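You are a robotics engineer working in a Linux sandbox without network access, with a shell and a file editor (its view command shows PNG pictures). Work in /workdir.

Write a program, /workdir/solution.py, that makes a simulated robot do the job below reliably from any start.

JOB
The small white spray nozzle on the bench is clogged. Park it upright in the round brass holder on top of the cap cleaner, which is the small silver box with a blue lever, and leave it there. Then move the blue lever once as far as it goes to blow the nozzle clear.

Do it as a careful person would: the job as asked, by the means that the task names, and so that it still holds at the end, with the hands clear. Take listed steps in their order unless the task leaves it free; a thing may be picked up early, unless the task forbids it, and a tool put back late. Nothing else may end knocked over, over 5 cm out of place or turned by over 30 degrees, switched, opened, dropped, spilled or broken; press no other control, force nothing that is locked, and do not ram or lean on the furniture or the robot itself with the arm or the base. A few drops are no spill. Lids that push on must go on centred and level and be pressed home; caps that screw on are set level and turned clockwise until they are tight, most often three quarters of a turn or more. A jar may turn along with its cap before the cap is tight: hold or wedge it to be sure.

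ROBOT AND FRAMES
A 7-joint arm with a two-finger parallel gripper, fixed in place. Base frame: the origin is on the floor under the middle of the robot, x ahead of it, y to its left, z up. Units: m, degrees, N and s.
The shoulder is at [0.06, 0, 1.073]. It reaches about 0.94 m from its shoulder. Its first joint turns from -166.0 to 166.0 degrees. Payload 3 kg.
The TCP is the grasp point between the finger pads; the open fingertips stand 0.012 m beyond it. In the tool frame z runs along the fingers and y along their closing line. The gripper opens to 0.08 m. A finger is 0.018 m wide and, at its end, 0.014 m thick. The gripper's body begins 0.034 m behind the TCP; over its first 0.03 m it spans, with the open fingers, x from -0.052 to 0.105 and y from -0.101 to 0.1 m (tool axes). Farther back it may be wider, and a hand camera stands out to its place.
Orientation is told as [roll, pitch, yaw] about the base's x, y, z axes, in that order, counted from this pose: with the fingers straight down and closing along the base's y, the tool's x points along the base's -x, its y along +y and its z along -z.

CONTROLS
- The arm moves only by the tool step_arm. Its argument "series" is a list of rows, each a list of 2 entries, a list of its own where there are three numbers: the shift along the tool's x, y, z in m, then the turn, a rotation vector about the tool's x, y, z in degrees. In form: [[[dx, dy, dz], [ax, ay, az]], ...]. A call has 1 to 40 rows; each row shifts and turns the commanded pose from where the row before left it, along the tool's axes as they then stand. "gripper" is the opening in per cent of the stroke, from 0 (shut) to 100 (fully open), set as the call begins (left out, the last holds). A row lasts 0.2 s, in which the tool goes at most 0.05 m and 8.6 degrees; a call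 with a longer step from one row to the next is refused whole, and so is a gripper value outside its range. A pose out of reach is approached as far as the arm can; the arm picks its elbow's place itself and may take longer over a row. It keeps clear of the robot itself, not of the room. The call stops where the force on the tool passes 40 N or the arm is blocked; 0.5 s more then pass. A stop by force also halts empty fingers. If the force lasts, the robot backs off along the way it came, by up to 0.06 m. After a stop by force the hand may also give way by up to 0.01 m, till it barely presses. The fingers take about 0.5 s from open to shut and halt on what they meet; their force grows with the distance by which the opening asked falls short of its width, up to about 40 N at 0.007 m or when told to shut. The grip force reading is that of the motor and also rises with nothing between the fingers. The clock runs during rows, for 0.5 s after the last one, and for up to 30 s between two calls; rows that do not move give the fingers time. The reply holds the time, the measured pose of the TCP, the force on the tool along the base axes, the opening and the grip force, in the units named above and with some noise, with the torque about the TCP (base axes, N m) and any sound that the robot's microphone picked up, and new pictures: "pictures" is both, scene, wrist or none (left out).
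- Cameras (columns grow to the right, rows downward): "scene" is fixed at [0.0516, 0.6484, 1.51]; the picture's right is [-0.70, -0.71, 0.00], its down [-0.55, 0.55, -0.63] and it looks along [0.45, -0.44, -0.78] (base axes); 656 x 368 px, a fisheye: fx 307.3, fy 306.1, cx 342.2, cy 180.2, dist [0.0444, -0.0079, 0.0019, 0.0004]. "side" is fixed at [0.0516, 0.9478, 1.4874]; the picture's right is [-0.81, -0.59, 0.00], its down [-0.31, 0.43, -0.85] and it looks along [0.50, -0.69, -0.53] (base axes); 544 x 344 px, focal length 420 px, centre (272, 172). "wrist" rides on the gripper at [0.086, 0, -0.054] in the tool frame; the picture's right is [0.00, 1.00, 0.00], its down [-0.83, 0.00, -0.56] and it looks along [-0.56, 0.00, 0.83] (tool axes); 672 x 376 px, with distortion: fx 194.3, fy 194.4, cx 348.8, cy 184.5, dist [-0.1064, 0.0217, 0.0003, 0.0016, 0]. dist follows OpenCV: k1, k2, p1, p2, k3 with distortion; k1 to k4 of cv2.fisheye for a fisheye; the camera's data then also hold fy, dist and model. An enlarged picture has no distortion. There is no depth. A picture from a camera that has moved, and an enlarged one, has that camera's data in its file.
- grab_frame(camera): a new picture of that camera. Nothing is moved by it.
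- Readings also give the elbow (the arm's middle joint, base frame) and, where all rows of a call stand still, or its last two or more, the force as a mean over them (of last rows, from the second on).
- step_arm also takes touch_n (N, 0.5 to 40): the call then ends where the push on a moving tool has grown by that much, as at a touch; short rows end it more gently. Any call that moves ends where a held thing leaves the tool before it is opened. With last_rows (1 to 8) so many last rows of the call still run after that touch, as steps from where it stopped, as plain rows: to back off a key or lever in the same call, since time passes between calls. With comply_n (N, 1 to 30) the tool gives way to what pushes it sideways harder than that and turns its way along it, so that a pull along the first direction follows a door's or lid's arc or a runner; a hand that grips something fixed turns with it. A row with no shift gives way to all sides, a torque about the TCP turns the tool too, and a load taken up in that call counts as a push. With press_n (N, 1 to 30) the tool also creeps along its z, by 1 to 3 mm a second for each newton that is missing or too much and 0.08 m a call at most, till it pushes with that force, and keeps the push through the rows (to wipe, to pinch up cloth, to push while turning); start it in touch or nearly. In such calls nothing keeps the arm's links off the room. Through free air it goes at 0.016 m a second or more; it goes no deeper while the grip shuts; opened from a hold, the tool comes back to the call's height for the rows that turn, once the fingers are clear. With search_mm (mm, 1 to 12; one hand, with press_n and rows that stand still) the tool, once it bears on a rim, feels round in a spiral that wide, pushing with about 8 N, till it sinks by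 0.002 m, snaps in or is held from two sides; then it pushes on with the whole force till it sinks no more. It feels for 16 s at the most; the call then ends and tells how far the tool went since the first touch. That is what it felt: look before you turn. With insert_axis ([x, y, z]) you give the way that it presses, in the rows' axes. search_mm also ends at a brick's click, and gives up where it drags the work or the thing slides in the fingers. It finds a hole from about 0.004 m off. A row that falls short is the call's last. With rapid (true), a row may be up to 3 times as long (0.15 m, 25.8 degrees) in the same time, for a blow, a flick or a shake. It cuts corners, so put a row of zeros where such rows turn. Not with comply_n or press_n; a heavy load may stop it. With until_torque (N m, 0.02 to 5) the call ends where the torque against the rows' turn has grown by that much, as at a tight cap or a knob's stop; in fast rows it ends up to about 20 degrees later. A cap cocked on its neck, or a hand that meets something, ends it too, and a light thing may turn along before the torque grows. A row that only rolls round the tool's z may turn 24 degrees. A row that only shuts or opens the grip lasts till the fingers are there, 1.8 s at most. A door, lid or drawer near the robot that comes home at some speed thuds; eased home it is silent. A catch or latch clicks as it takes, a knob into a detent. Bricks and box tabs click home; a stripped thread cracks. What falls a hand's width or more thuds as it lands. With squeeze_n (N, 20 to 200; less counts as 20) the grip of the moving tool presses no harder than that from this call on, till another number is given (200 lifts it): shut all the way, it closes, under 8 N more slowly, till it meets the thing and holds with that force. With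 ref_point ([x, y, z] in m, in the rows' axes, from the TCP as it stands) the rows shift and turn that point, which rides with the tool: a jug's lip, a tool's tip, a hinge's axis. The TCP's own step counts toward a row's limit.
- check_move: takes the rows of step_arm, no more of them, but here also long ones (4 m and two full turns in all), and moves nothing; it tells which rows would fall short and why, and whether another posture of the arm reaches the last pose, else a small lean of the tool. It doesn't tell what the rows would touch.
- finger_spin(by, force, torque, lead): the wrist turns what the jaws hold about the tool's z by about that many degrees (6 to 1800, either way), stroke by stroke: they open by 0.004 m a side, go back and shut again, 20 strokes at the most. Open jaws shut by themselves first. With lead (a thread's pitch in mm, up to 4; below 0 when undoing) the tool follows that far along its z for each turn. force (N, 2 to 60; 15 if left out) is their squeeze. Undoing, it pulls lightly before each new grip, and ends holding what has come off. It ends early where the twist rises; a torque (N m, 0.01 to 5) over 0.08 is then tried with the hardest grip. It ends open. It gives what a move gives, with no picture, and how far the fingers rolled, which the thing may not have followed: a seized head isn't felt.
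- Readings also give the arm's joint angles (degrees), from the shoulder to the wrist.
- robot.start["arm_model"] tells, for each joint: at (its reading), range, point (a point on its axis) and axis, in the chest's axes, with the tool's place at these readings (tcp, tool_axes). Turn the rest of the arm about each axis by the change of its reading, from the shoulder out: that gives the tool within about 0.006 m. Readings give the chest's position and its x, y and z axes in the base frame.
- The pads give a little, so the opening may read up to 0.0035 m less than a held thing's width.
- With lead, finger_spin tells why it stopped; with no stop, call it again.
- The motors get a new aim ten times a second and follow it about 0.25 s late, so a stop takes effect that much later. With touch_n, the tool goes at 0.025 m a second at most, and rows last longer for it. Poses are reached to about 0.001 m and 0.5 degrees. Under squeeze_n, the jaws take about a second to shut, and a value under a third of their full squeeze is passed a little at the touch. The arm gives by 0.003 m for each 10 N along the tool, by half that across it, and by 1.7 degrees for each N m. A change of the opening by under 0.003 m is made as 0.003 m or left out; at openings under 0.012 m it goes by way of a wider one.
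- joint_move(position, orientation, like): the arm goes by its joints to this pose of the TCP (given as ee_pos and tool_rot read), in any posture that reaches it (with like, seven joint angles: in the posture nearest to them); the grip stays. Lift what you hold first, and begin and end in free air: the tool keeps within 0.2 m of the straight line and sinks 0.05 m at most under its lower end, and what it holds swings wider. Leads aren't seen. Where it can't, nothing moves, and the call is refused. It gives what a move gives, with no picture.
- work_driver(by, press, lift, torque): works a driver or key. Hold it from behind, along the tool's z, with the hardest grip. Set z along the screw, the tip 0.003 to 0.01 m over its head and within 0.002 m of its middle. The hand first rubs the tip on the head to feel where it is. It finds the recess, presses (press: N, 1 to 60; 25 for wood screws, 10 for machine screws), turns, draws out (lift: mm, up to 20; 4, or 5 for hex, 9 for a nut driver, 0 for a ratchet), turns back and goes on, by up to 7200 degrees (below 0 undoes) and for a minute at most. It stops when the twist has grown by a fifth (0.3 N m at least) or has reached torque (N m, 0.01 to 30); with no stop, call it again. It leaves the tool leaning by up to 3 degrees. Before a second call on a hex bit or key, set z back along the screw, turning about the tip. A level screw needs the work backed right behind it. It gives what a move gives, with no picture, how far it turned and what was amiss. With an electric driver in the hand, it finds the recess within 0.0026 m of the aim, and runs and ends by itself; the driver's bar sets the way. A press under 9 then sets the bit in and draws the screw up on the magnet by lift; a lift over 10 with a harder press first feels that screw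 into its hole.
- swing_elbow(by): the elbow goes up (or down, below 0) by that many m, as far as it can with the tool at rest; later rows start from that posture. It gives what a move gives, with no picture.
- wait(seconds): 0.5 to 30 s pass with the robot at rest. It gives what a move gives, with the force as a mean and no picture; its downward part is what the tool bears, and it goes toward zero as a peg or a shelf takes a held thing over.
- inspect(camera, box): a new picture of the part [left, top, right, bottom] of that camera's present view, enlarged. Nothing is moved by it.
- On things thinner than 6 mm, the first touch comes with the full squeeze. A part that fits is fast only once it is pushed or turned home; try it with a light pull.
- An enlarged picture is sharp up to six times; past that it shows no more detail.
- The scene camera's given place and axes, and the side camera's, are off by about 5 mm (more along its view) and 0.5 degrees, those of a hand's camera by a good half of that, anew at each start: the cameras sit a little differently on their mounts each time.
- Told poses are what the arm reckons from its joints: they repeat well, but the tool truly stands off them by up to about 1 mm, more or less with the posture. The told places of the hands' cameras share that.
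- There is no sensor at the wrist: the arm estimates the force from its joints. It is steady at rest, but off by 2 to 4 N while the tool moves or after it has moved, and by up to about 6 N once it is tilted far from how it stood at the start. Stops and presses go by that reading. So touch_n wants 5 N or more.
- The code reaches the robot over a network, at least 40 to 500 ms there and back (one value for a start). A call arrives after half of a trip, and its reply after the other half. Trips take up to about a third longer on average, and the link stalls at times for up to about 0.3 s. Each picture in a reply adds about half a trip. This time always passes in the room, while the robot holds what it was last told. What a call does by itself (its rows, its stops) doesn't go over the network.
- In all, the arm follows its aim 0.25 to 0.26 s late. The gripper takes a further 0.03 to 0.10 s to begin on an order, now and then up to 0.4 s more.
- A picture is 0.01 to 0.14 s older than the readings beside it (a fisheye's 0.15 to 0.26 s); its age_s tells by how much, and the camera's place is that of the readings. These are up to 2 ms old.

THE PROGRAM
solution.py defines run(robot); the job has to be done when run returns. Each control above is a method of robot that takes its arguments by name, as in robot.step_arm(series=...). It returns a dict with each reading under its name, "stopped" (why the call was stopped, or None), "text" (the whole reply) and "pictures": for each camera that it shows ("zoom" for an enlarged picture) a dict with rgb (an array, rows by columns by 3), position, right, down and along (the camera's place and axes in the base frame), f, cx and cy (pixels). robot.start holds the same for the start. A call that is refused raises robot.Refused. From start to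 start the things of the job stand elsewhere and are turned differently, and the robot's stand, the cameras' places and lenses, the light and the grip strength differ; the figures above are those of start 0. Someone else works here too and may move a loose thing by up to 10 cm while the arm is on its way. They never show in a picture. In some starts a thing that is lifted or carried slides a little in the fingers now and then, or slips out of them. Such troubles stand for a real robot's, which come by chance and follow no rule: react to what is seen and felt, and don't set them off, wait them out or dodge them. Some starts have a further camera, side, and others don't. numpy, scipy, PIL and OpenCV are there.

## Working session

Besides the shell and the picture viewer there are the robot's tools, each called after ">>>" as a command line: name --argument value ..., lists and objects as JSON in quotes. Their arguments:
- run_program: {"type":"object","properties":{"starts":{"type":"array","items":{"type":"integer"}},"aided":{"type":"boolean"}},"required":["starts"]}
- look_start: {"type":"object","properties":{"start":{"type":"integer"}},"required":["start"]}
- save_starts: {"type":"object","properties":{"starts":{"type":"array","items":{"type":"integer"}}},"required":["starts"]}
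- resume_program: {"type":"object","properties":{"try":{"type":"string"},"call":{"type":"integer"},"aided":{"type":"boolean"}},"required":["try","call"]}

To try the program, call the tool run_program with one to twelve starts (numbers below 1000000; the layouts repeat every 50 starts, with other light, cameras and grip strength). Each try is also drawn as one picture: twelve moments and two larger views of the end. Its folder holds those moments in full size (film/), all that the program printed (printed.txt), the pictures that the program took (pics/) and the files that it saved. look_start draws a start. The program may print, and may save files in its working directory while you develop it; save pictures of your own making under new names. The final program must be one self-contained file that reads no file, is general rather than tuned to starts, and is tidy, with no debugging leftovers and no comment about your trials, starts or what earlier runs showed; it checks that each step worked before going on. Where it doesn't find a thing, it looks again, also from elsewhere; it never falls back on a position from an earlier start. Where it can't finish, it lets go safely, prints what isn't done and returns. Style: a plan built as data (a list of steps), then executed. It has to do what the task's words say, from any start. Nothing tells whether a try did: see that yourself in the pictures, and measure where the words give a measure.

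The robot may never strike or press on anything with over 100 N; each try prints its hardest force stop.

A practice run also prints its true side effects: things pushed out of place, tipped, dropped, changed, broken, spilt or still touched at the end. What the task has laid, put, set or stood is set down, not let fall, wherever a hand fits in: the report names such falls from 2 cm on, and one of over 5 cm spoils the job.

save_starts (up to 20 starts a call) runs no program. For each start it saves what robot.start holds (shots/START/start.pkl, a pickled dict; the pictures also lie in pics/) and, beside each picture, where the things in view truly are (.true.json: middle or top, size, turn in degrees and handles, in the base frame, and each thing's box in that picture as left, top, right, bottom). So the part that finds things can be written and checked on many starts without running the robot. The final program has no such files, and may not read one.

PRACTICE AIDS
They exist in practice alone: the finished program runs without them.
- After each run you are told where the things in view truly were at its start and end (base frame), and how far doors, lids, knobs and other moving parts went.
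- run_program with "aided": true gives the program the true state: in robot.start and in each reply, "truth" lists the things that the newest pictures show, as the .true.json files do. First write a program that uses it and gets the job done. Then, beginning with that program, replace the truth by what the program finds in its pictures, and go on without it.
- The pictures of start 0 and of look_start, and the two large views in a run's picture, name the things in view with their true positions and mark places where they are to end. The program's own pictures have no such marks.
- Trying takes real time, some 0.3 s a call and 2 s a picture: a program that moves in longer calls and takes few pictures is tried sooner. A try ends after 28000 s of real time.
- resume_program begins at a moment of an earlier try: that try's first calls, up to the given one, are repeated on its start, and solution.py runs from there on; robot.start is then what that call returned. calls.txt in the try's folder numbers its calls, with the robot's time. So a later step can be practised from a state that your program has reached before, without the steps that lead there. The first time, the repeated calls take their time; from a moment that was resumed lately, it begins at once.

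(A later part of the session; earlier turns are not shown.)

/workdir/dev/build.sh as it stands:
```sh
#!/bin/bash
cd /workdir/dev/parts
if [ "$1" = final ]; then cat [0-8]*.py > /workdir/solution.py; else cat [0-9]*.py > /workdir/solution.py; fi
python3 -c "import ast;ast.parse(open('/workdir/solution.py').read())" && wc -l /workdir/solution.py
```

```bash
cd /workdir && dev/build.sh final && sed -n 1,420p solution.py
```

```text
1634 /workdir/solution.py
"""Park the clogged spray nozzle in the cap cleaner's holder and move the cleaner's lever once to its stop.

All is found with the hand camera: the cleaner by its plate, holder and lever, the room over the bench from
wide views, the nozzle by its outline and its red outlet. The steps are listed in PLAN at the end.
"""
from collections import namedtuple
from contextlib import suppress
from itertools import chain, islice, product

import cv2
import numpy as np
from scipy import ndimage, optimize
from scipy.spatial.transform import Rotation

UP = np.array([0.0, 0.0, 1.0])
STROKE, PICK_GAP = 0.08, 0.026


class Trouble(Exception):
    """A step did not work; the plan may try again."""


class OutOfReach(Trouble):
    """The hand cannot get there; it has met nothing."""


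# ---------------------------------------------------------------- geometry

def unit(v):
    return v / np.linalg.norm(v, axis=-1, keepdims=True)


def heading(degrees):
    a = np.radians(degrees)
    return np.stack([np.cos(a), np.sin(a), 0 * a], -1)


def level_axes(yaw):
    return np.array([heading(yaw), heading(yaw + 90), UP])


def bearing(v):
    return np.degrees(np.arctan2(v[..., 1], v[..., 0]))


def wrap(degrees):
    return (degrees + 180) % 360 - 180


def ring(centre, axis, radius, count=24):
    a = unit(np.cross(axis, [0.37, 0.61, 0.7]))
    t = np.linspace(0, 2 * np.pi, count, endpoint=False)[:, None]
    return centre + radius * (np.cos(t) * a + np.sin(t) * np.cross(axis, a))


def lattice(*axes):
    return np.stack(np.meshgrid(*axes, indexing="ij"), -1).reshape(-1, len(axes)).astype(float)


def between(values, low, high):
    return np.all((values > low) & (values < high), -1)


def search_grid(score, centre, spans, counts, rounds):
    """The best values on a grid around centre; the grid shrinks around the best in each round."""
    centre, spans = np.array(centre, float), np.array(spans, float)
    for _ in range(rounds):
        trials = centre + spans * lattice(*[np.linspace(-1, 1, n) for n in counts])
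        scores = score(trials)
        centre, spans = trials[np.argmax(scores)], spans * 2.5 / (np.array(counts) - 1)
    return centre, float(scores.max())


# ---------------------------------------------------------------- pictures

CAMERA_EYE = np.array([0.086, 0.0, -0.054])
CAMERA_AXES = np.array([[0.0, 1.0, 0.0], [-0.827, 0.0, -0.562], [-0.562, 0.0, 0.827]])


class View:
    """A picture of the hand camera. The mount corrects the camera's told place: a shift (m) and a
    turn about the TCP (degrees), both in the camera's axes."""

    def __init__(self, picture, mount=np.zeros(6)):
        self.picture = picture
        self.rgb = np.asarray(picture["rgb"], np.uint8)
        told = np.array([picture["right"], picture["down"], picture["along"]], float)
        self.tool = told.T @ CAMERA_AXES
        self.tcp = np.array(picture["position"], float) - self.tool @ CAMERA_EYE
        self.axes = Rotation.from_rotvec(mount[3:], degrees=True).as_matrix().T @ told
        self.eye = self.tcp + (CAMERA_AXES @ CAMERA_EYE + mount[:3]) @ self.axes
        self.focal = np.array([picture["f"], picture.get("fy", picture["f"])], float)
        self.centre = np.array([picture["cx"], picture["cy"]], float) - 0.5
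        self.dist = picture.get("dist")
        self.size = np.array(self.rgb.shape[1::-1])

    def slopes(self, points):
        local = (points - self.eye) @ self.axes.T
        return local[..., :2] / np.maximum(local[..., 2:], 1e-6)

    def project(self, points):
        xy = np.clip(self.slopes(points), -50, 50)
        if self.dist is not None:
            k1, k2, p1, p2 = self.dist[:4]
            x, y = xy[..., 0], xy[..., 1]
            r = x * x + y * y
            gain = 1 + k1 * r + k2 * r * r
            xy = np.stack([x * gain + 2 * p1 * x * y + p2 * (r + 2 * x * x),
                           y * gain + 2 * p2 * x * y + p1 * (r + 2 * y * y)], -1)
        return xy * self.focal + self.centre

    def rays(self, pixels):
        xy = (np.asarray(pixels, float).reshape(-1, 1, 2) - self.centre) / self.focal
        if self.dist is not None:
            xy = cv2.undistortPoints(xy, np.eye(3), np.array(self.dist, float))
        return np.c_[xy[:, 0], np.ones(len(xy))] @ self.axes

    def on_level(self, pixels, z):
        rays = self.rays(pixels)
        return self.eye + rays * ((z - self.eye[2]) / np.minimum(rays[:, 2:], -1e-3))

    def scale(self, point):
        """Pixels per metre at that point."""
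        return self.focal[0] / max((point - self.eye) @ self.axes[2], 1e-3)

    def holds(self, pixels, border=0):
        return np.all((pixels >= border) & (pixels <= self.size - 1 - border), -1)

    def logs(self, blur):
        return np.log(cv2.GaussianBlur(self.rgb.astype(np.float32), (0, 0), blur) + 12)

    def without_hand(self, image):
        """The image with its border and the robot's own open hand masked out."""
        grid = lattice(range(self.size[1]), range(self.size[0]))[:, ::-1]
        side, low = np.abs((grid[:, 0] - self.centre[0]) / self.focal[0]), (grid[:, 1] - self.centre[1]) / self.focal[1]
        hidden = ~self.holds(grid, 2) | (low > 0.66) | ((low > 0.24) & (side > 0.3) & (side < 0.42 + 0.8 * low))
        return np.where(hidden.reshape(*image.shape[:2], 1), np.nan, image).astype(np.float32)


def sample(image, pixels):
    flat = np.clip(pixels, -1e4, 1e4).astype(np.float32).reshape(-1, 2)
    rows = np.resize(flat, (len(flat) // 1024 + 1, 1024, 2))
    out = cv2.remap(image, rows, None, cv2.INTER_LINEAR, borderMode=cv2.BORDER_REPLICATE)
    return out.reshape(-1, *image.shape[2:])[:len(flat)].reshape(pixels.shape[:-1] + image.shape[2:])


def outline(pixels, count):
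    """Evenly spread points on the convex outline of these pixels, their outward normals, and how each is mixed
    from the pixels."""
    starts = cv2.convexHull(pixels.astype(np.float32), returnPoints=False)[:, 0]
    stops = np.roll(starts, -1)
    sides = pixels[stops] - pixels[starts]
    lengths = np.linalg.norm(sides, axis=1) + 1e-9
    ends = np.cumsum(lengths)
    at = (np.arange(count) + 0.5) / count * ends[-1]
    i = np.searchsorted(ends, at)
    left, picks = ((ends[i] - at) / lengths[i])[:, None], np.eye(len(pixels))
    mix = left * picks[starts[i]] + (1 - left) * picks[stops[i]]
    return mix @ pixels, sides[i, ::-1] * (1, -1) / lengths[i, None], mix


def edge_strength(logs, points, normals, offsets, colour):
    """The step in colour across an outline, at offsets (pixels) along its normals."""
    at = points[:, None] + normals[:, None] * np.asarray(offsets, float)[None, :, None]
    step = sample(logs, at - 1.5 * normals[:, None]) - sample(logs, at + 1.5 * normals[:, None])
    return np.linalg.norm(step, axis=-1) / 3 ** 0.5 if colour is None else np.maximum(step @ colour, 0)


def fit_outlines(views, model, guess, leeway, reaches, faint=0.08):
    """Fit a model to the edges in the views.

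    model(values, view) lists convex parts as (corners, colour, number of probes); colour weighs the
    channels that are stronger inside the part, None takes any edge. Each reach (m) is one round of
    searching. Returns the values and, for each view and part, the share of the outline that was found.
    """
    guess, leeway = np.array(guess, float), np.array(leeway, float)
    logs = [view.logs(1.0) for view in views]
    values = guess

    def probe(reach):
        found = []
        for view, image in zip(views, logs):
            found.append([])
            for corners, colour, count in model(values, view):
                scale = view.scale(corners.mean(0))
                points, normals, mix = outline(view.project(corners), count)
                span = max(reach * scale, 1.5)
                offsets = np.linspace(-span, span, 2 * int(2 * span) + 1)
                strength = edge_strength(image, points, normals, offsets, colour)
                peaks = (strength[:, 1:-1] >= strength[:, :-2]) & (strength[:, 1:-1] >= strength[:, 2:])
                strength, offsets = strength[:, 1:-1] * peaks, offsets[1:-1]
                best = np.argmax(strength / (strength + faint) * (1 - 0.5 * (offsets / span) ** 2), 1)
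                seen = view.holds(points, 3)
                weight = np.clip(strength[np.arange(count), best] / faint - 0.5, 0, 1) * seen
                found[-1].append((mix, normals, np.sum(points * normals, 1) + offsets[best], weight, scale, seen))
        return found

    for reach in reaches:
        found = probe(reach)

        def misfit(step):
            trial = guess + step * leeway
            out = [step]
            for view, parts in zip(views, found):
                for (corners, _, _), (mix, normals, edge, weight, scale, _) in zip(model(trial, view), parts):
                    gap = (np.sum(mix @ view.project(corners) * normals, 1) - edge) / scale / (0.3 * reach)
                    out.append(2 * weight * np.sign(gap) * np.sqrt(np.log1p(gap ** 2)))
            return np.concatenate(out)

        step = optimize.least_squares(misfit, (values - guess) / leeway, max_nfev=12).x
        values = guess + step * leeway
    shares = [[weight.sum() / max(seen.sum(), len(seen) / 3) for *_, weight, _, seen in parts]
              for parts in probe(reaches[-1] * 0.6)]
    return values, shares


# ---------------------------------------------------------------- the hand camera's true place

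PAD_TIP, PAD_BACK, PAD_THICK = 0.0094, -0.0054, 0.0084


def camera_shift(pictures, gap):
    """Where the camera really sits, from the black pads on the open white fingers, and the match."""
    seam, t = gap / 2 + PAD_THICK, np.linspace(0.1, 0.9, 8)[:, None]
    lines = [((0.009, seam, PAD_BACK), (0.009, seam, PAD_TIP), (0, 1, 0)),
             ((0.009, seam - 0.0012, PAD_BACK), (-0.005, seam - 0.0012, PAD_BACK), (0, 0.7, -0.7)),
             ((0.009, seam - 0.007, PAD_TIP), (0.009, seam, PAD_TIP), (0, 0, 1))]
    points = np.vstack([(a + t * np.subtract(b, a)) * (1, side, 1) for side in (-1, 1) for a, b, _ in lines])
    light = np.vstack([np.tile(n, (len(t), 1)) * (1, side, 1) for side in (-1, 1) for _, _, n in lines])
    views = [View(picture) for picture in pictures]
    for view in views:
        view.eye, view.axes = CAMERA_EYE, CAMERA_AXES

    def matcher(width):
        images = [view.logs(0.6 * width * view.scale(points[0])).mean(-1) for view in views]

        def score(shifts):
            at = points - (shifts @ CAMERA_AXES)[:, None]
            return np.mean([np.tanh(1.5 * (sample(image, view.project(at + width * light))
                                           - sample(image, view.project(at - width * light)))).mean(1)
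                            for view, image in zip(views, images)], 0)
        return score

    shift, _ = search_grid(matcher(0.001), np.zeros(3), (0.009, 0.009, 0.013), (19, 19, 15), 1)
    return search_grid(matcher(0.0003), shift, (0.0015, 0.0015, 0.003), (11, 11, 11), 2)


# ---------------------------------------------------------------- the cap cleaner
# Its own frame: the origin lies on the bench under the holder, x runs along the lever's axle
# toward the lever, y toward the clear guard at the back, z up.

PLATE = ((-0.0735, -0.0635, 0.0), (0.0735, 0.104, 0.006))
PLATE_BOLTS = lattice((-0.064, 0.064), (-0.055, 0.093), (0.011,))
HOUSING = ((-0.037, -0.037, 0.0), (0.037, 0.074, 0.060))
GUARD = ((-0.045, 0.053, 0.060), (0.045, 0.062, 0.152))
CUP_RADIUS, CUP_RIM = 0.0143, 0.071
PIVOT = np.array([0.056, 0.040, 0.040])
GRIP_SPAN = (0.05, 0.15)
LEVER_REST, LEVER_TRAVEL = 30.0, 35.0

YELLOW = np.array([0.5, 0.5, -1.0])
BLUE = np.array([-1.0, 0.0, 1.0])
RED = np.array([1.0, -0.5, -0.5])
RUDDY = np.array([1.0, -1.0, 0.0])
BRIGHT = np.ones(3) / 3


def lever_line(angle):
    """The lever's direction at this angle from upright, in the cleaner's frame."""
    return np.array([0.0, -np.sin(np.radians(angle)), np.cos(np.radians(angle))])


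def lever_grip(angle):
    line = lever_line(angle)
    return np.vstack([ring(PIVOT + r * line, line, radius) for r, radius in
                      ((GRIP_SPAN[0], 0.0125), (GRIP_SPAN[1] - 0.002, 0.014), (GRIP_SPAN[1], 0.012))])


def box_corners(low, high):
    return lattice(*zip(low, high))


def placed(points, poses):
    """Points of the cleaner's frame in the base frame, for poses (x, y, z, yaw)."""
    poses = np.asarray(poses, float)[..., None, :]
    along = heading(poses[..., 3])
    return poses[..., :3] + points[:, :1] * along + points[:, 1:2] * np.cross(UP, along) + points[:, 2:] * UP


def blobs(image, sizes, count):
    """The pixels at which the image has its strongest spots of these sizes."""
    spots = np.max([ndimage.gaussian_filter(image, s) - ndimage.gaussian_filter(image, 2.2 * s) for s in sizes], 0)
    rows, columns = np.nonzero(spots == ndimage.maximum_filter(spots, 9))
    return np.c_[columns, rows][np.argsort(-spots[rows, columns])[:count]]


def spot_cleaner(views):
    """A rough pose of the cleaner in wide views, and how well they show it (0 to 1 for each view)."""
    rim = [(x, y, np.sign(x), 0) for x in (-0.073, 0.073) for y in (-0.04, -0.01, 0.02, 0.05, 0.08)]
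    rim = np.array(rim + [(x, y, 0, np.sign(y)) for x in (-0.045, -0.015, 0.015, 0.045) for y in (-0.062, 0.105)])
    groups = [ring(CUP_RIM * UP, UP, 0.006, 4),
              np.array([(x, y, 0.06) for x in (-0.024, 0.024) for y in (-0.024, 0, 0.03)] + [(0, 0.03, 0.06)]),
              np.c_[rim[:, :2] - 0.01 * rim[:, 2:], np.full(len(rim), 0.006)],
              np.c_[rim[:, :2] + 0.01 * rim[:, 2:], np.zeros(len(rim))],
              PIVOT + np.linspace(0.065, 0.13, 5)[:, None] * lever_line(LEVER_REST)]
    cuts = np.cumsum([len(group) for group in groups])[:-1]
    images = [view.logs(0.8) for view in views]

    def score(poses):
        points = placed(np.vstack(groups), poses)
        total = np.zeros(len(poses))
        for view, image in zip(views, images):
            pixels = view.project(points)
            cup, top, plate, bench, lever = np.split(sample(image, pixels), cuts, 1)
            grey = np.median(top @ YELLOW, 1)
            total += (np.clip(((cup @ YELLOW).mean(1) - grey) / 0.7, 0.35, 1)
                      * np.clip(1.3 - np.abs(top @ YELLOW) / 0.4, 0, 1).mean(1)
                      * np.clip(np.tanh(2 * (bench - plate) @ BRIGHT).mean(1), 0, 1)
                      * np.clip((lever @ BLUE - 0.2) / 0.5, 0, 1).mean(1)
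                      * view.holds(pixels[:, 0]))
        return total

    found = []
    for view, image in zip(views, images):
        for colour, anchor in ((YELLOW, groups[0].mean(0)), (BLUE, groups[-1].mean(0))):
            pixels = blobs(image @ colour, (1.5, 2.5, 4), 25)
            places = np.vstack([view.on_level(pixels, view.eye[2] - drop) for drop in np.geomspace(0.15, 0.75, 15)])
            poses = np.vstack([np.c_[places - placed(anchor[None], [0, 0, 0, yaw]), np.full(len(places), yaw)]
                               for yaw in range(0, 360, 12)])
            found += [search_grid(score, pose, (0.015, 0.015, 0.02, 10), (5, 5, 5, 5), 4)
                      for pose in poses[np.argsort(-score(poses))[:3]]]
    return max(found, key=lambda item: item[1])


def fit_cleaner(views, pose, turning):
    """The cleaner's pose from its plate and lever, what the camera is turned by (about turning degrees
    at most), and the share of the outlines that was found."""
    parts = [(box_corners(*PLATE), -BRIGHT, 72), (lever_grip(LEVER_REST), BLUE, 40)]

    def model(values, view):
        back = view.axes.T @ Rotation.from_rotvec(values[4:], degrees=True).as_matrix() @ view.axes
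        return [(view.tcp + (placed(corners, values[:4]) - view.tcp) @ back, colour, count)
                for corners, colour, count in parts]

    values, shares = fit_outlines(views, model, [*pose, 0, 0, 0], [0.03, 0.03, 0.03, 10] + [turning] * 3,
                                  (0.012, 0.008, 0.005, 0.003, 0.002, 0.0015), faint=0.15)
    return values[:4], values[4:], np.mean(shares)


def fit_cup(view, rim):
    """The middle of the holder's rim in a view from straight above, and the share of it that was found."""
    values, shares = fit_outlines([view], lambda xy, _: [(ring(np.r_[xy, rim[2]], UP, CUP_RADIUS), YELLOW, 48)],
                                  rim[:2], (0.01, 0.01), (0.005, 0.002, 0.001), faint=0.15)
    return np.r_[values, rim[2]], shares[0][0]


# ---------------------------------------------------------------- the hand's shape
# A pose is (x, y, z, azimuth, tilt): the fingers close level, and lean from straight down toward the
# azimuth, with the camera on that side. The azimuth is not wrapped, as the last joint has stops.

def tool_axes(poses):
    ahead, tilt = heading(poses[..., 3]), np.radians(poses[..., 4:5])
    x, z = ahead * np.cos(tilt) + UP * np.sin(tilt), ahead * np.sin(tilt) - UP * np.cos(tilt)
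    return np.stack([x, np.cross(z, x), z], -1)


def flanges(poses):
    """Where the hand is joined to the wrist."""
    return poses[..., :3] - 0.21 * tool_axes(poses)[..., 2]


def shifted(pose, shift):
    return pose + np.r_[shift, 0, 0]


def spread(waypoints, step, turn=8.0):
    """Poses along straight lines through the waypoints, at most step (m) and turn (degrees) apart."""
    poses = [waypoints[0]]
    for a, b in zip(waypoints, waypoints[1:]):
        count = max(np.linalg.norm((b - a)[:3]) / step, np.linalg.norm((b - a)[3:]) / turn)
        poses += list(np.linspace(a, b, int(np.ceil(count)) + 1)[1:])
    return np.array(poses)


def effort(change):
    """About how far the parts of the hand move (m) in this change of pose."""
    return np.linalg.norm(change * (1, 1, 1, 0.0015, 0.002), axis=-1)


def fingertip_drop(tilt):
    """How far the lowest corner of the fingers hangs under the TCP."""
    return 0.008 * np.abs(np.sin(np.radians(tilt))) + 0.012 * np.cos(np.radians(tilt))


def hand_balls(gap):
    """Balls that fill the hand and what its fingers sweep as they close, in the tool frame: middles, radii and
    how much room each wants."""
    def both(*offsets):
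        openings = np.linspace(gap, 0, 1 + round(gap / 0.027))
        return [side * (opening / 2 + offset) for side in (-1, 1) for opening in openings for offset in offsets]

    camera = [(x, y, z) for x, z in ((0.094, -0.06), (0.082, -0.068), (0.1, -0.073)) for y in (-0.01, 0.01)]
    parts = [(lattice((-0.006, 0.006), both(0.003, 0.0105), (0.0085,)), 0.003, 0.25),
             (lattice((-0.005, 0.005), both(0.0095), (0,)), 0.005, 0.25),
             (lattice((-0.005, 0.005), both(0.011), (-0.012,)), 0.0065, 0.5),
             (lattice((-0.005, 0.005), both(0.008, 0.019), (-0.026,)), 0.007, 0.5),
             (lattice((-0.007, 0.007), np.linspace(-0.091, 0.091, 12), (-0.046,)), 0.012, 1),
             (lattice((0,), np.linspace(-0.08, 0.08, 9), (-0.064, -0.086)), 0.022, 1),
             (lattice((-0.041,), (-0.007, 0.007), (-0.055, -0.077)), 0.012, 1),
             (np.array(camera), 0.009, 1),
             (np.array([(0.038, 0, -0.095), (0.063, 0, -0.085), (0, 0.092, -0.1)]), 0.014, 1),
             (np.array([(0, -0.066, -0.13)]), 0.024, 1),
             (lattice((0,), (0,), np.linspace(-0.125, -0.265, 5)), 0.048, 1)]
    return (np.vstack([middles for middles, _, _ in parts]),
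            *(np.concatenate([np.full(len(part[0]), part[i]) for part in parts]) for i in (1, 2)))


# ---------------------------------------------------------------- the bench and what stands on it

CELL, WELL_SEEN = 0.005, 0.46
```

```bash
cd /workdir && sed -n 420,820p solution.py
```

```text
CELL, WELL_SEEN = 0.005, 0.46
DISH, DISH_WALL, DISH_MARGIN = ((-0.065, -0.045, 0.0), (0.065, 0.045, 0.016)), 0.002, 0.002
TONES = np.array([BRIGHT, YELLOW, RUDDY], np.float32).T


def middle(stack):
    """The median along the first axis, leaving out masked values."""
    ordered = np.sort(stack, 0)
    count = np.isfinite(stack).sum(0, keepdims=True)
    return (np.take_along_axis(ordered, np.maximum(count - 1, 0) // 2, 0)[0]
            + np.take_along_axis(ordered, np.minimum(count // 2, len(stack) - 1), 0)[0]) / 2


def cleaner_distance(points):
    """Distances from points of the cleaner's frame to the cleaner."""
    boxes = [PLATE, HOUSING, GUARD, ((-0.011, -0.011, 0.06), (0.011, 0.011, CUP_RIM))]
    rods = [(PIVOT, PIVOT + 0.05 * lever_line(LEVER_REST), 0.007),
            (*(PIVOT + r * lever_line(LEVER_REST) for r in (GRIP_SPAN[0] + 0.007, GRIP_SPAN[1] - 0.007)), 0.0145)]
    distances = [np.linalg.norm(points - np.clip(points, low, high), axis=-1) for low, high in boxes]
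    hub = points - PIVOT
    distances.append(np.hypot(np.maximum(np.hypot(hub[..., 1], hub[..., 2]) - 0.018, 0),
                              np.maximum(np.abs(hub[..., 0] + 0.003) - 0.017, 0)))
    for a, b, radius in rods:
        along = np.clip((points - a) @ (b - a) / ((b - a) @ (b - a)), 0, 1)
        distances.append(np.linalg.norm(points - a - along[..., None] * (b - a), axis=-1) - radius)
    return np.min(distances, 0)


def dish_distance(points):
    """Distances from points of the dish's frame to its wall."""
    beyond = np.abs(points[..., :2]) - DISH[1][:2] + DISH_WALL
    across = np.abs(np.linalg.norm(np.maximum(beyond, 0), axis=-1) + np.minimum(beyond.max(-1), 0))
    return np.hypot(across, np.maximum(points[..., 2] - DISH[1][2] + DISH_WALL, 0)) - DISH_WALL - DISH_MARGIN


class Bench:
    """The room over the bench, in the cleaner's frame, as wide views from many places show it."""

    LOW = np.array([-0.75, -0.45, 0.0])
    SHAPE = (300, 170, 54)

    def __init__(self, pose):
        self.origin, self.yaw = pose[:3], pose[3]
        self.axes = level_axes(self.yaw)
        self.cells = self.LOW + CELL * lattice(range(self.SHAPE[0]), range(self.SHAPE[1]), [0]).reshape(
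            *self.SHAPE[:2], 3)
        self.to_cleaner = self.layers(cleaner_distance, self.cells)
        self.front = self.bare = self.filled = self.to_known = self.distances = None
        self.snags = []

    def layers(self, distance, cells):
        return np.dstack([distance(cells + (k + 0.5) * CELL * UP) for k in range(self.SHAPE[2])])

    def world(self, local):
        return self.origin + np.asarray(local) @ self.axes

    def local(self, points):
        return (points - self.origin) @ self.axes.T

    def measure(self, views):
        """Map what stands here: all from the bench up that no view sees the bench top through, and
        all of a strong colour that the views agree on. At the bench's far ends thin things go unseen,
        so the room over what stands there counts as taken."""
        images = [view.without_hand(view.logs(0.7) @ TONES) for view in views]

        def level(height):
            points = self.world(self.cells + height * UP)
            return np.array([sample(image, view.project(points)) for view, image in zip(views, images)])

        tops = level(0.0)
        near = between(self.cells[..., :2], (-0.3, -0.2), (0.3, 0.2))
        gains = np.nan_to_num(middle((tops - middle(tops))[:, near].swapaxes(0, 1)))
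        gains += middle(middle(tops - gains[:, None, None])[near])
        images = [image - gain for image, gain in zip(images, gains)]
        tops = level(0.0)
        steps = np.minimum(np.abs(tops[:, :, 2:] - tops[:, :, :-2]) @ (1, 2, 2), 0.5)
        edge = np.nanmean(middle(steps)[np.abs(self.cells[:, 0, 0]) < 0.4], 0)
        self.front = self.cells[0, 1 + np.nanargmax(edge * (self.cells[0, 1:-1, 1] < -0.2)), 1]
        wooden = between(tops, (-0.5, -0.05, -0.06), (0.3, 0.25, 0.2))
        bare = self.bare_parts(tops)
        self.bare = (bare.sum(0) >= 2) & (self.cells[..., 1] > self.front)
        masks = np.stack([bare, bare | ndimage.binary_opening(wooden, np.ones((1, 2, 2)))], -1).astype(np.float32)

        through = np.zeros((2, *self.SHAPE), np.uint8)
        solid, red = np.zeros((2, *self.SHAPE), bool)
        for k in range(self.SHAPE[2]):
            for view, mask in zip(views, masks):
                eye = (self.local(view.eye) - self.LOW) / CELL
                grow = eye[2] / max(eye[2] - k - 0.5, 0.1)
                warp = np.array([[grow, 0, eye[1] * (1 - grow)], [0, grow, eye[0] * (1 - grow)]])
                through[..., k] += np.moveaxis(cv2.warpAffine(
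                    mask, warp, self.SHAPE[1::-1], flags=cv2.INTER_LINEAR | cv2.WARP_INVERSE_MAP), -1, 0) > 0.9
            tones = level((k + 0.5) * CELL)
            usual, seen = middle(tones), np.isfinite(tones[..., 0]).sum(0)
            alike = between(np.abs(tones - usual), -1, (0.45, 0.3, 0.2)).sum(0)
            strong = ~between(usual, (-0.6, -0.45, -0.2), (9, 0.45, 0.5))
            solid[..., k] = (through[0, ..., k] == 0) & strong & (alike >= np.maximum(4, 0.7 * seen))
            red[..., k] = usual[..., 2] > 0.5

        labels, _ = ndimage.label(solid, np.ones((3, 3, 3)))
        solid &= np.bincount(labels.ravel())[labels] >= 12
        solid[..., 3:] |= ndimage.binary_dilation(solid & red, np.ones((3, 3, 3)))[..., 3:]
        grown = ndimage.binary_dilation(solid, np.ones((3, 3, 1))) & (through[0] <= 0.25 * len(views))
        solid[..., 10:] = ndimage.binary_dilation(solid | grown, np.ones((1, 1, 5)))[..., 10:]
        for k in range(self.SHAPE[2] - 2, -1, -1):
            solid[..., k] |= solid[..., k + 1] & (through[0, ..., k] <= 0.25 * len(views))
        unseen = np.cumprod(through[1] == 0, 2, dtype=bool)
        self.filled = solid | (unseen & unseen[..., 1:2])
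        self.filled[self.cells[..., 1] < self.front + 0.015] = False
        around_plate = np.array(PLATE)[:, :2] + ((-0.018, -0.018), (0.018, 0.008))
        self.filled[between(self.cells[..., :2], *around_plate)] = False
        labels, _ = ndimage.label(self.filled, np.ones((3, 3, 3)))
        self.filled &= np.isin(labels, labels[..., :8])
        far_and_tall = self.filled[..., 14] & (np.abs(self.cells[..., 0]) > WELL_SEEN)
        self.filled[ndimage.binary_dilation(far_and_tall, np.ones((3, 3)), 4), 18:45] = True
        self.to_known = self.to_cleaner
        dish = self.find_dish(views, middle(level(0.01)))
        if dish is not None:
            own = (self.world(self.cells) - dish[:3]) @ level_axes(dish[3]).T
            self.filled[between(np.abs(own) - DISH[1], -1, 0.012) & ~self.filled[..., 13:].any(-1)] = False
            self.to_known = np.minimum(self.to_cleaner, self.layers(dish_distance, own))
        self.vacate(self.origin)

    def find_dish(self, views, tones):
        """The pose of the shallow pale dish, or None; tones is a map of the colours just over the bench top."""
        pale = np.nan_to_num(tones @ (0.3, -1, 0), nan=-1, posinf=-1, neginf=-1).astype(np.float32)
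        edge, out = (np.pad(part, ((0, 0), (0, 1))) for part in outline(box_corners(*DISH)[:, :2], 22)[:2])
        probes = np.vstack([edge + step * out for step in (-0.003, -0.009, 0.003, 0.009)])

        def score(poses):
            inside, outside = np.split(sample(pale, (placed(probes, poses) - self.LOW)[..., 1::-1] / CELL), 2, 1)
            return np.tanh((inside - outside) / 0.15).mean(1)

        def fit(part):
            guess, _ = search_grid(score, part[np.argmax(score(part))], (0.012, 0.012, 0, 12), (7, 7, 2, 7), 2)
            pose, shares = fit_outlines(views, lambda pose, _: [(placed(box_corners(*DISH), pose), -YELLOW, 48)],
                                        np.r_[self.world(guess[:3]), self.yaw + guess[3]], (0.02, 0.02, 0.001, 10),
                                        (0.008, 0.005, 0.003, 0.002))
            return pose, np.median(shares)

        poses = lattice(np.arange(-0.45, 0.45, 0.01), np.arange(self.front, 0.15, 0.01), (0,), range(0, 180, 10))
        pose, share = max(map(fit, np.array_split(poses, 5)), key=lambda found: found[1])
        return pose if share > 0.45 else None

    def bare_parts(self, tops):
        """For each view, the cells at which it shows the bare bench top, paint stains included."""
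        tops[~between(tops, (-0.7, -0.3, -0.2), (0.5, 0.35, 0.4))] = np.nan
        tops[(tops[..., 0] > 0.1) & (tops[..., 1] < -0.2)] = np.nan
        usual = middle(tops)
        alike = between(np.abs(tops - usual), -1, (0.13, 0.06, 0.045))
        steady = alike.sum(0) >= np.maximum(2, 0.5 * np.isfinite(tops[..., 0]).sum(0))
        wood = ndimage.binary_opening(steady & (usual[..., 1] > -0.06), np.ones((3, 3)))
        stained = ndimage.distance_transform_edt(~wood) * CELL < 0.05
        return ndimage.binary_opening(alike & steady & stained, np.ones((1, 2, 2)))

    def vacate(self, place):
        """Take the nozzle at this place out of the map."""
        self.filled[np.linalg.norm((self.cells - self.local(place))[..., :2], axis=-1) < 0.015, :8] = False
        self.distances = np.minimum(ndimage.distance_transform_edt(~self.filled) * CELL, self.to_known)

    def distance(self, points):
        """How far these points are from the cleaner and all else that stands on the bench."""
        index = (self.local(points) - self.LOW) / CELL - (0, 0, 0.5)
        return ndimage.map_coordinates(self.distances, np.moveaxis(index, -1, 0), order=1, mode="nearest")

    def room(self, poses, gap, load=None):
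        """The free room around the hand at each pose; load is the middle of a held nozzle in the tool frame.
        Near a pose at which the hand has snagged there is less room than the map shows."""
        middles, radii, wants = hand_balls(gap)
        if load is not None:
            middles, radii, wants = np.vstack([middles, load]), np.r_[radii, 0.009], np.r_[wants, 0.4]
        points = poses[..., None, :3] + middles @ tool_axes(poses).swapaxes(-1, -2)
        over = np.where(wants == 1, 2 * (points[..., 2] - self.origin[2] - radii) + 0.008, 1)
        room = np.minimum((self.distance(points) - radii) / wants, over).min(-1)
        return room - sum(0.01 * np.exp(-(effort(wrap(poses - snag)) / 0.03) ** 2) for snag in self.snags)

    def in_sight(self, eyes, place):
        """Whether nothing stands between each eye and the place."""
        lengths = np.linalg.norm(eyes - place, axis=-1, keepdims=True)
        shares = np.minimum(np.linspace(0.025, 0.22, 26) / lengths, 1)
        return self.distance(place + (eyes - place)[..., None, :] * shares[..., None]).min(-1) > 0.007


# ---------------------------------------------------------------- the nozzle
# A short white prism. The red outlet on its side sits nearer to the top than to the foot.

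NOZZLE_RADIUS, NOZZLE_HALF = 0.0072, 0.0075
OUTLET_RADIUS, OUTLET_RISE, OUTLET_SPAN = 0.0047, 0.0015, (0.0066, 0.0086)

Outlet = namedtuple("Outlet", "match out")


def nozzle_parts(centre, axis, view):
    """The nozzle's body and the end face that is turned to the view."""
    rim = ring(np.zeros(3), axis, 1.0)
    near = axis * np.sign((view.eye - centre) @ axis + 1e-9)
    face = rim * (NOZZLE_RADIUS - 0.0011) + near * NOZZLE_HALF
    shoulder = rim * NOZZLE_RADIUS + near * (NOZZLE_HALF - 0.0011)
    return [(centre + np.vstack([face, shoulder, -shoulder, -face]), None, 56), (centre + face, None, 28)]


def white_spots(views, level):
    """Places on this level at which wide views show a small white thing, and a score that grows with red beside it."""
    images = [view.without_hand(view.logs(0.6)) for view in views]
    places = np.vstack([view.on_level(blobs(np.nan_to_num(image[..., 2], nan=6.0), (2, 3, 4.5), 150), level)
                        for view, image in zip(views, images)])
    rings = [ring(np.zeros(3), UP, *size) for size in ((0.003, 4), (0.0075, 16), (0.011, 8), (0.0165, 12))]
    scores, outlets = [], []
    for view, image in zip(views, images):
        core, side, near, far = (sample(image, view.project(places[:, None] + probes)) for probes in rings)
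        core = core.mean(1)
        step = np.clip(core[:, 2] - np.sort(far[..., 2], 1)[:, -3], 0, 0.45)
        white = np.clip(1.6 - np.abs([core @ YELLOW - 0.07, core @ RED]) / 0.25, 0, 1).prod(0)
        on_wood = np.clip(np.median(near @ YELLOW, 1) / 0.2, 0.4, 1)
        bright = np.clip((core @ BRIGHT - np.nanmedian(far @ BRIGHT) + 0.5) / 0.5, 0, 1)
        scores.append(np.nan_to_num(step * white * on_wood * bright))
        outlets.append(np.nan_to_num(np.clip(((side @ RUDDY).max(1) - (far @ RUDDY).max(1)) / 0.25, 0, 1)))
    scores = np.average(np.sort(scores, 0)[::-1][:4], 0, (3, 3, 1, 1)[:len(views)])
    scores *= 1 + np.sort(outlets, 0)[-2:].sum(0)
    spots = []
    for i in np.argsort(-scores)[:400]:
        if scores[i] > 0.05 and all(np.linalg.norm(places[i] - place) > 0.018 for place, _ in spots):
            spots.append((places[i], scores[i]))
    return spots


def match_nozzle(view, centre, axes, span):
    """For each axis, how well the edges in a close view suit a nozzle within span of centre, and at which pixel."""
    scale = view.scale(centre)
    logs = view.logs(max(0.7, 0.00015 * scale))
    gap, results = max(1.2, 0.0003 * scale), []
    for axis in axes:
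        edges = [outline(view.project(corners), count)[:2] for corners, _, count in nozzle_parts(centre, axis, view)]
        points, normals = (np.vstack(part) for part in zip(*edges))
        tangents = normals[:, ::-1] * (1, -1)

        def score(shifts):
            at = points + shifts[:, None]
            across = sample(logs, at + gap * normals) - sample(logs, at - gap * normals)
            along = sample(logs, at + gap * tangents) - sample(logs, at - gap * tangents)
            step = np.maximum(np.abs(across).max(-1) - np.abs(along).max(-1), 0)
            return (step / (step + 0.05)).mean(1)

        count = 2 * int(span / 0.0005) + 1
        shift, _ = search_grid(score, (0, 0), (span * scale,) * 2, (count, count), 1)
        shift, best = search_grid(score, shift, (0.0004 * scale,) * 2, (5, 5), 1)
        results.append((best, view.project(centre) + shift))
    return results


def meeting_point(views, pixels, guess, trust):
    """Where the rays through these pixels meet; trust weighs the guess against them."""
    lhs, rhs = trust * np.eye(3), trust * guess
    for view, pixel in zip(views, pixels):
        ray = unit(view.rays(pixel)[0])
        across = np.eye(3) - np.outer(ray, ray)
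        lhs, rhs = lhs + across, rhs + across @ view.eye
    return np.linalg.solve(lhs, rhs)


def fit_nozzle(views, centre, axis, leeway):
    """The nozzle's middle and axis, refined; leeway is for x, y, z (m) and for heading and slope (degrees)."""
    side = unit(np.cross(UP, axis) + 1e-6 * views[0].tool[:, 1])

    def pose(values):
        return values[:3], Rotation.from_rotvec(values[3] * UP + values[4] * side, degrees=True).apply(axis)

    values, shares = fit_outlines(views, lambda values, view: nozzle_parts(*pose(values), view),
                                  [*centre, 0, 0], leeway, (0.001, 0.0006, 0.0006), faint=0.05)
    return (*pose(values), float(np.mean(np.array(shares) @ (0.67, 0.33))))


def sighting(view, centre, axis, span):
    """Where a close view shows the nozzle, within span of this place and on its level, or None."""
    match, pixel = match_nozzle(view, centre, [axis], span)[0]
    seen, _, share = fit_nozzle([view], view.on_level(pixel, centre[2])[0], axis, (0.002, 0.002, 0.0002, 3, 2))
    return seen if (match + share) / 2 > 0.56 else None


def find_pose(views, place):
    """The nozzle near this place in a view from above and one from a side: its middle, its axis (either way) and
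    how well it fits, standing and lying."""
    axes = [UP, *heading(np.arange(0, 180, 12))]
    from_above = match_nozzle(views[0], place, axes, 0.019)
    place = views[0].on_level(max(from_above, key=lambda match: match[0])[1], place[2])[0]
    matches = [from_above, match_nozzle(views[1], place, axes, 0.007)]
    totals = np.mean([[best for best, _ in match] for match in matches], 0)
    fits = []
    for i in (0, 1 + int(np.argmax(totals[1:]))):
        centre = meeting_point(views, [match[i][1] for match in matches], place, 0.002)
        centre, axis, share = fit_nozzle(views, centre, axes[i], (0.003, 0.003, 0.003, 10, 3 if i else 0.01))
        fits.append((centre, axis, (share + totals[i]) / 2))
    return fits


def find_outlet(views, centre, axis):
    """How well the red in the views suits an outlet nearer to the end at +axis and at -axis, and its direction."""
    reds = [view.logs(0.8) @ RED for view in views]
    best = [Outlet(0.0, None)] * 2
    for end, sign in enumerate((1, -1)):
        for out in ring(np.zeros(3), axis, 1.0, 72):
            both = either = 0
            for view, red in zip(views, reds):
                half = int(0.014 * view.scale(centre))
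                corner = np.round(view.project(centre)).astype(int) - half
                seen = cv2.getRectSubPix(red.astype(np.float32), (2 * half + 1,) * 2, tuple(corner + float(half))) > 0.8
                mask = np.zeros(seen.shape, np.uint8)
                disc = np.vstack([ring(centre + sign * OUTLET_RISE * axis + r * out, out, OUTLET_RADIUS, 12)
                                  for r in OUTLET_SPAN])
                layers = [(nozzle_parts(centre, axis, view)[0][0], 0), (disc, 1)]
                for corners, value in layers[::1 if unit(view.eye - centre) @ out > 0 else -1]:
                    hull = cv2.convexHull(((view.project(corners) - corner) * 8).astype(np.int32))
                    cv2.fillConvexPoly(mask, hull, value, shift=3)
                both += np.sum(seen & (mask > 0))
                either += np.sum(seen | (mask > 0)) + (0.002 * view.scale(centre)) ** 2
            if both / either > best[end].match:
                best[end] = Outlet(both / either, out)
    return best


def standing_in_cup(view, seat):
    """The nozzle's middle, if a view from above shows its round end within the holder's brass ring, else None."""
    rim, _ = fit_cup(view, seat + (CUP_RIM - SEAT - NOZZLE_HALF) * UP)
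    logs, scale = view.logs(0.8), view.scale(seat)
    pixels = lattice(range(view.size[1]), range(view.size[0]))[:, ::-1].reshape(*logs.shape[:2], 2)
    within = np.linalg.norm(pixels - view.project(rim), axis=-1) < (CUP_RADIUS - 0.0015) * scale
    white = ndimage.binary_opening(within & (logs @ YELLOW < 0.35) & (logs @ RED < 0.4), iterations=int(0.001 * scale))
    if not white.any():
        return None
    centre = view.on_level(pixels[white].mean(0), seat[2] + NOZZLE_HALF)[0] - NOZZLE_HALF * UP
    round_end = np.zeros(white.shape, np.uint8)
    corners = view.project(nozzle_parts(centre, UP, view)[0][0])
    cv2.fillConvexPoly(round_end, cv2.convexHull(corners.round().astype(np.int32)), 1)
    overlap = np.sum(white & (round_end > 0)) / np.sum(white | (round_end > 0))
    return centre if overlap > 0.84 and np.linalg.norm((centre - rim)[:2]) < 0.0042 else None


# ---------------------------------------------------------------- the arm

STILL = [[0, 0, 0], [0, 0, 0]]
TOO_FAR = "the pose is out of reach"
LEVEL_HAND = np.diag([-1, 1, -1])


def told_axes(reply):
    return Rotation.from_euler("xyz", reply["tool_rot"], degrees=True).as_matrix() @ LEVEL_HAND


class Arm:
    """Moves the tool through poses, foresees the joints on the way, and takes pictures."""

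    def __init__(self, robot):
        self.robot = robot
        model = robot.start["arm_model"]
        chest, axes = np.array(robot.start["chest position"]), np.array(robot.start["chest axes"])
        self.rest, self.limits = np.radians(model["at"]), np.radians(model["range"])
        self.pivots, self.axles = chest + model["point"] @ axes, unit(model["axis"] @ axes)
        self.rest_tcp, self.rest_axes = chest + model["tcp"] @ axes, (model["tool_axes"] @ axes).T
        self.shoulder = self.pivots[1]
        self.mount = np.zeros(6)
        self.trail = []
        self.note(robot.start, self.unwrap(180.0, self.rest_tcp))
        self.home, self.home_joints = self.pose, self.joints

    def note(self, reply, azimuth):
        self.joints = np.radians(reply["joint angles"])
        self.gap = reply["finger_gap"]
        self.axes = told_axes(reply)
        self.pose = np.r_[reply["ee_pos"], azimuth + wrap(bearing(self.axes[:, 1]) + 90 - azimuth),
                          np.degrees(np.arctan2(self.axes[2, 0], -self.axes[2, 2]))]

    def unwrap(self, azimuth, place):
        """The same azimuth, counted so that the last joint is nearest to the middle of its range."""
        centre = bearing(place[:3] - self.shoulder) + 180 - np.degrees(self.limits[6].mean())
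        return centre + wrap(azimuth - centre)

    def forward(self, joints):
        turn, shift, pivots, axles = np.eye(3), np.zeros(3), [], []
        turns = Rotation.from_rotvec(self.axles * (joints - self.rest)[:, None]).as_matrix()
        for pivot, axle, own in zip(self.pivots, self.axles, turns):
            pivots.append(turn @ pivot + shift)
            axles.append(turn @ axle)
            turn, shift = turn @ own, shift + turn @ (pivot - own @ pivot)
        return turn @ self.rest_tcp + shift, turn @ self.rest_axes, np.array(pivots), np.array(axles)

    def can_follow(self, waypoints, joints):
        """Whether this path stays in the arm's easy reach, begun with these joints."""
        poses = spread(waypoints, 0.04)
        low, high = self.limits[:, 0] + np.radians(10), self.limits[:, 1] - np.radians(10)
        low[[3, 5]] = np.radians((34, 14))
        low, high = np.minimum(low, joints - 0.03), np.maximum(high, joints + 0.03)
        for pose, axes in zip(poses, tool_axes(poses)):
            for _ in range(6):
                tcp, now, pivots, axles = self.forward(joints)
                miss = np.r_[pose[:3] - tcp, Rotation.from_matrix(axes @ now.T).as_rotvec()]
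                jacobian = np.vstack([np.cross(axles, tcp - pivots).T, axles.T])
                joints = joints + jacobian.T @ np.linalg.solve(jacobian @ jacobian.T + 1e-4 * np.eye(6), miss)
                if np.linalg.norm(miss[:3]) < 0.004:
                    break
            if np.linalg.norm(miss[:3]) > 0.004 or not between(joints, low, high):
                return False
```

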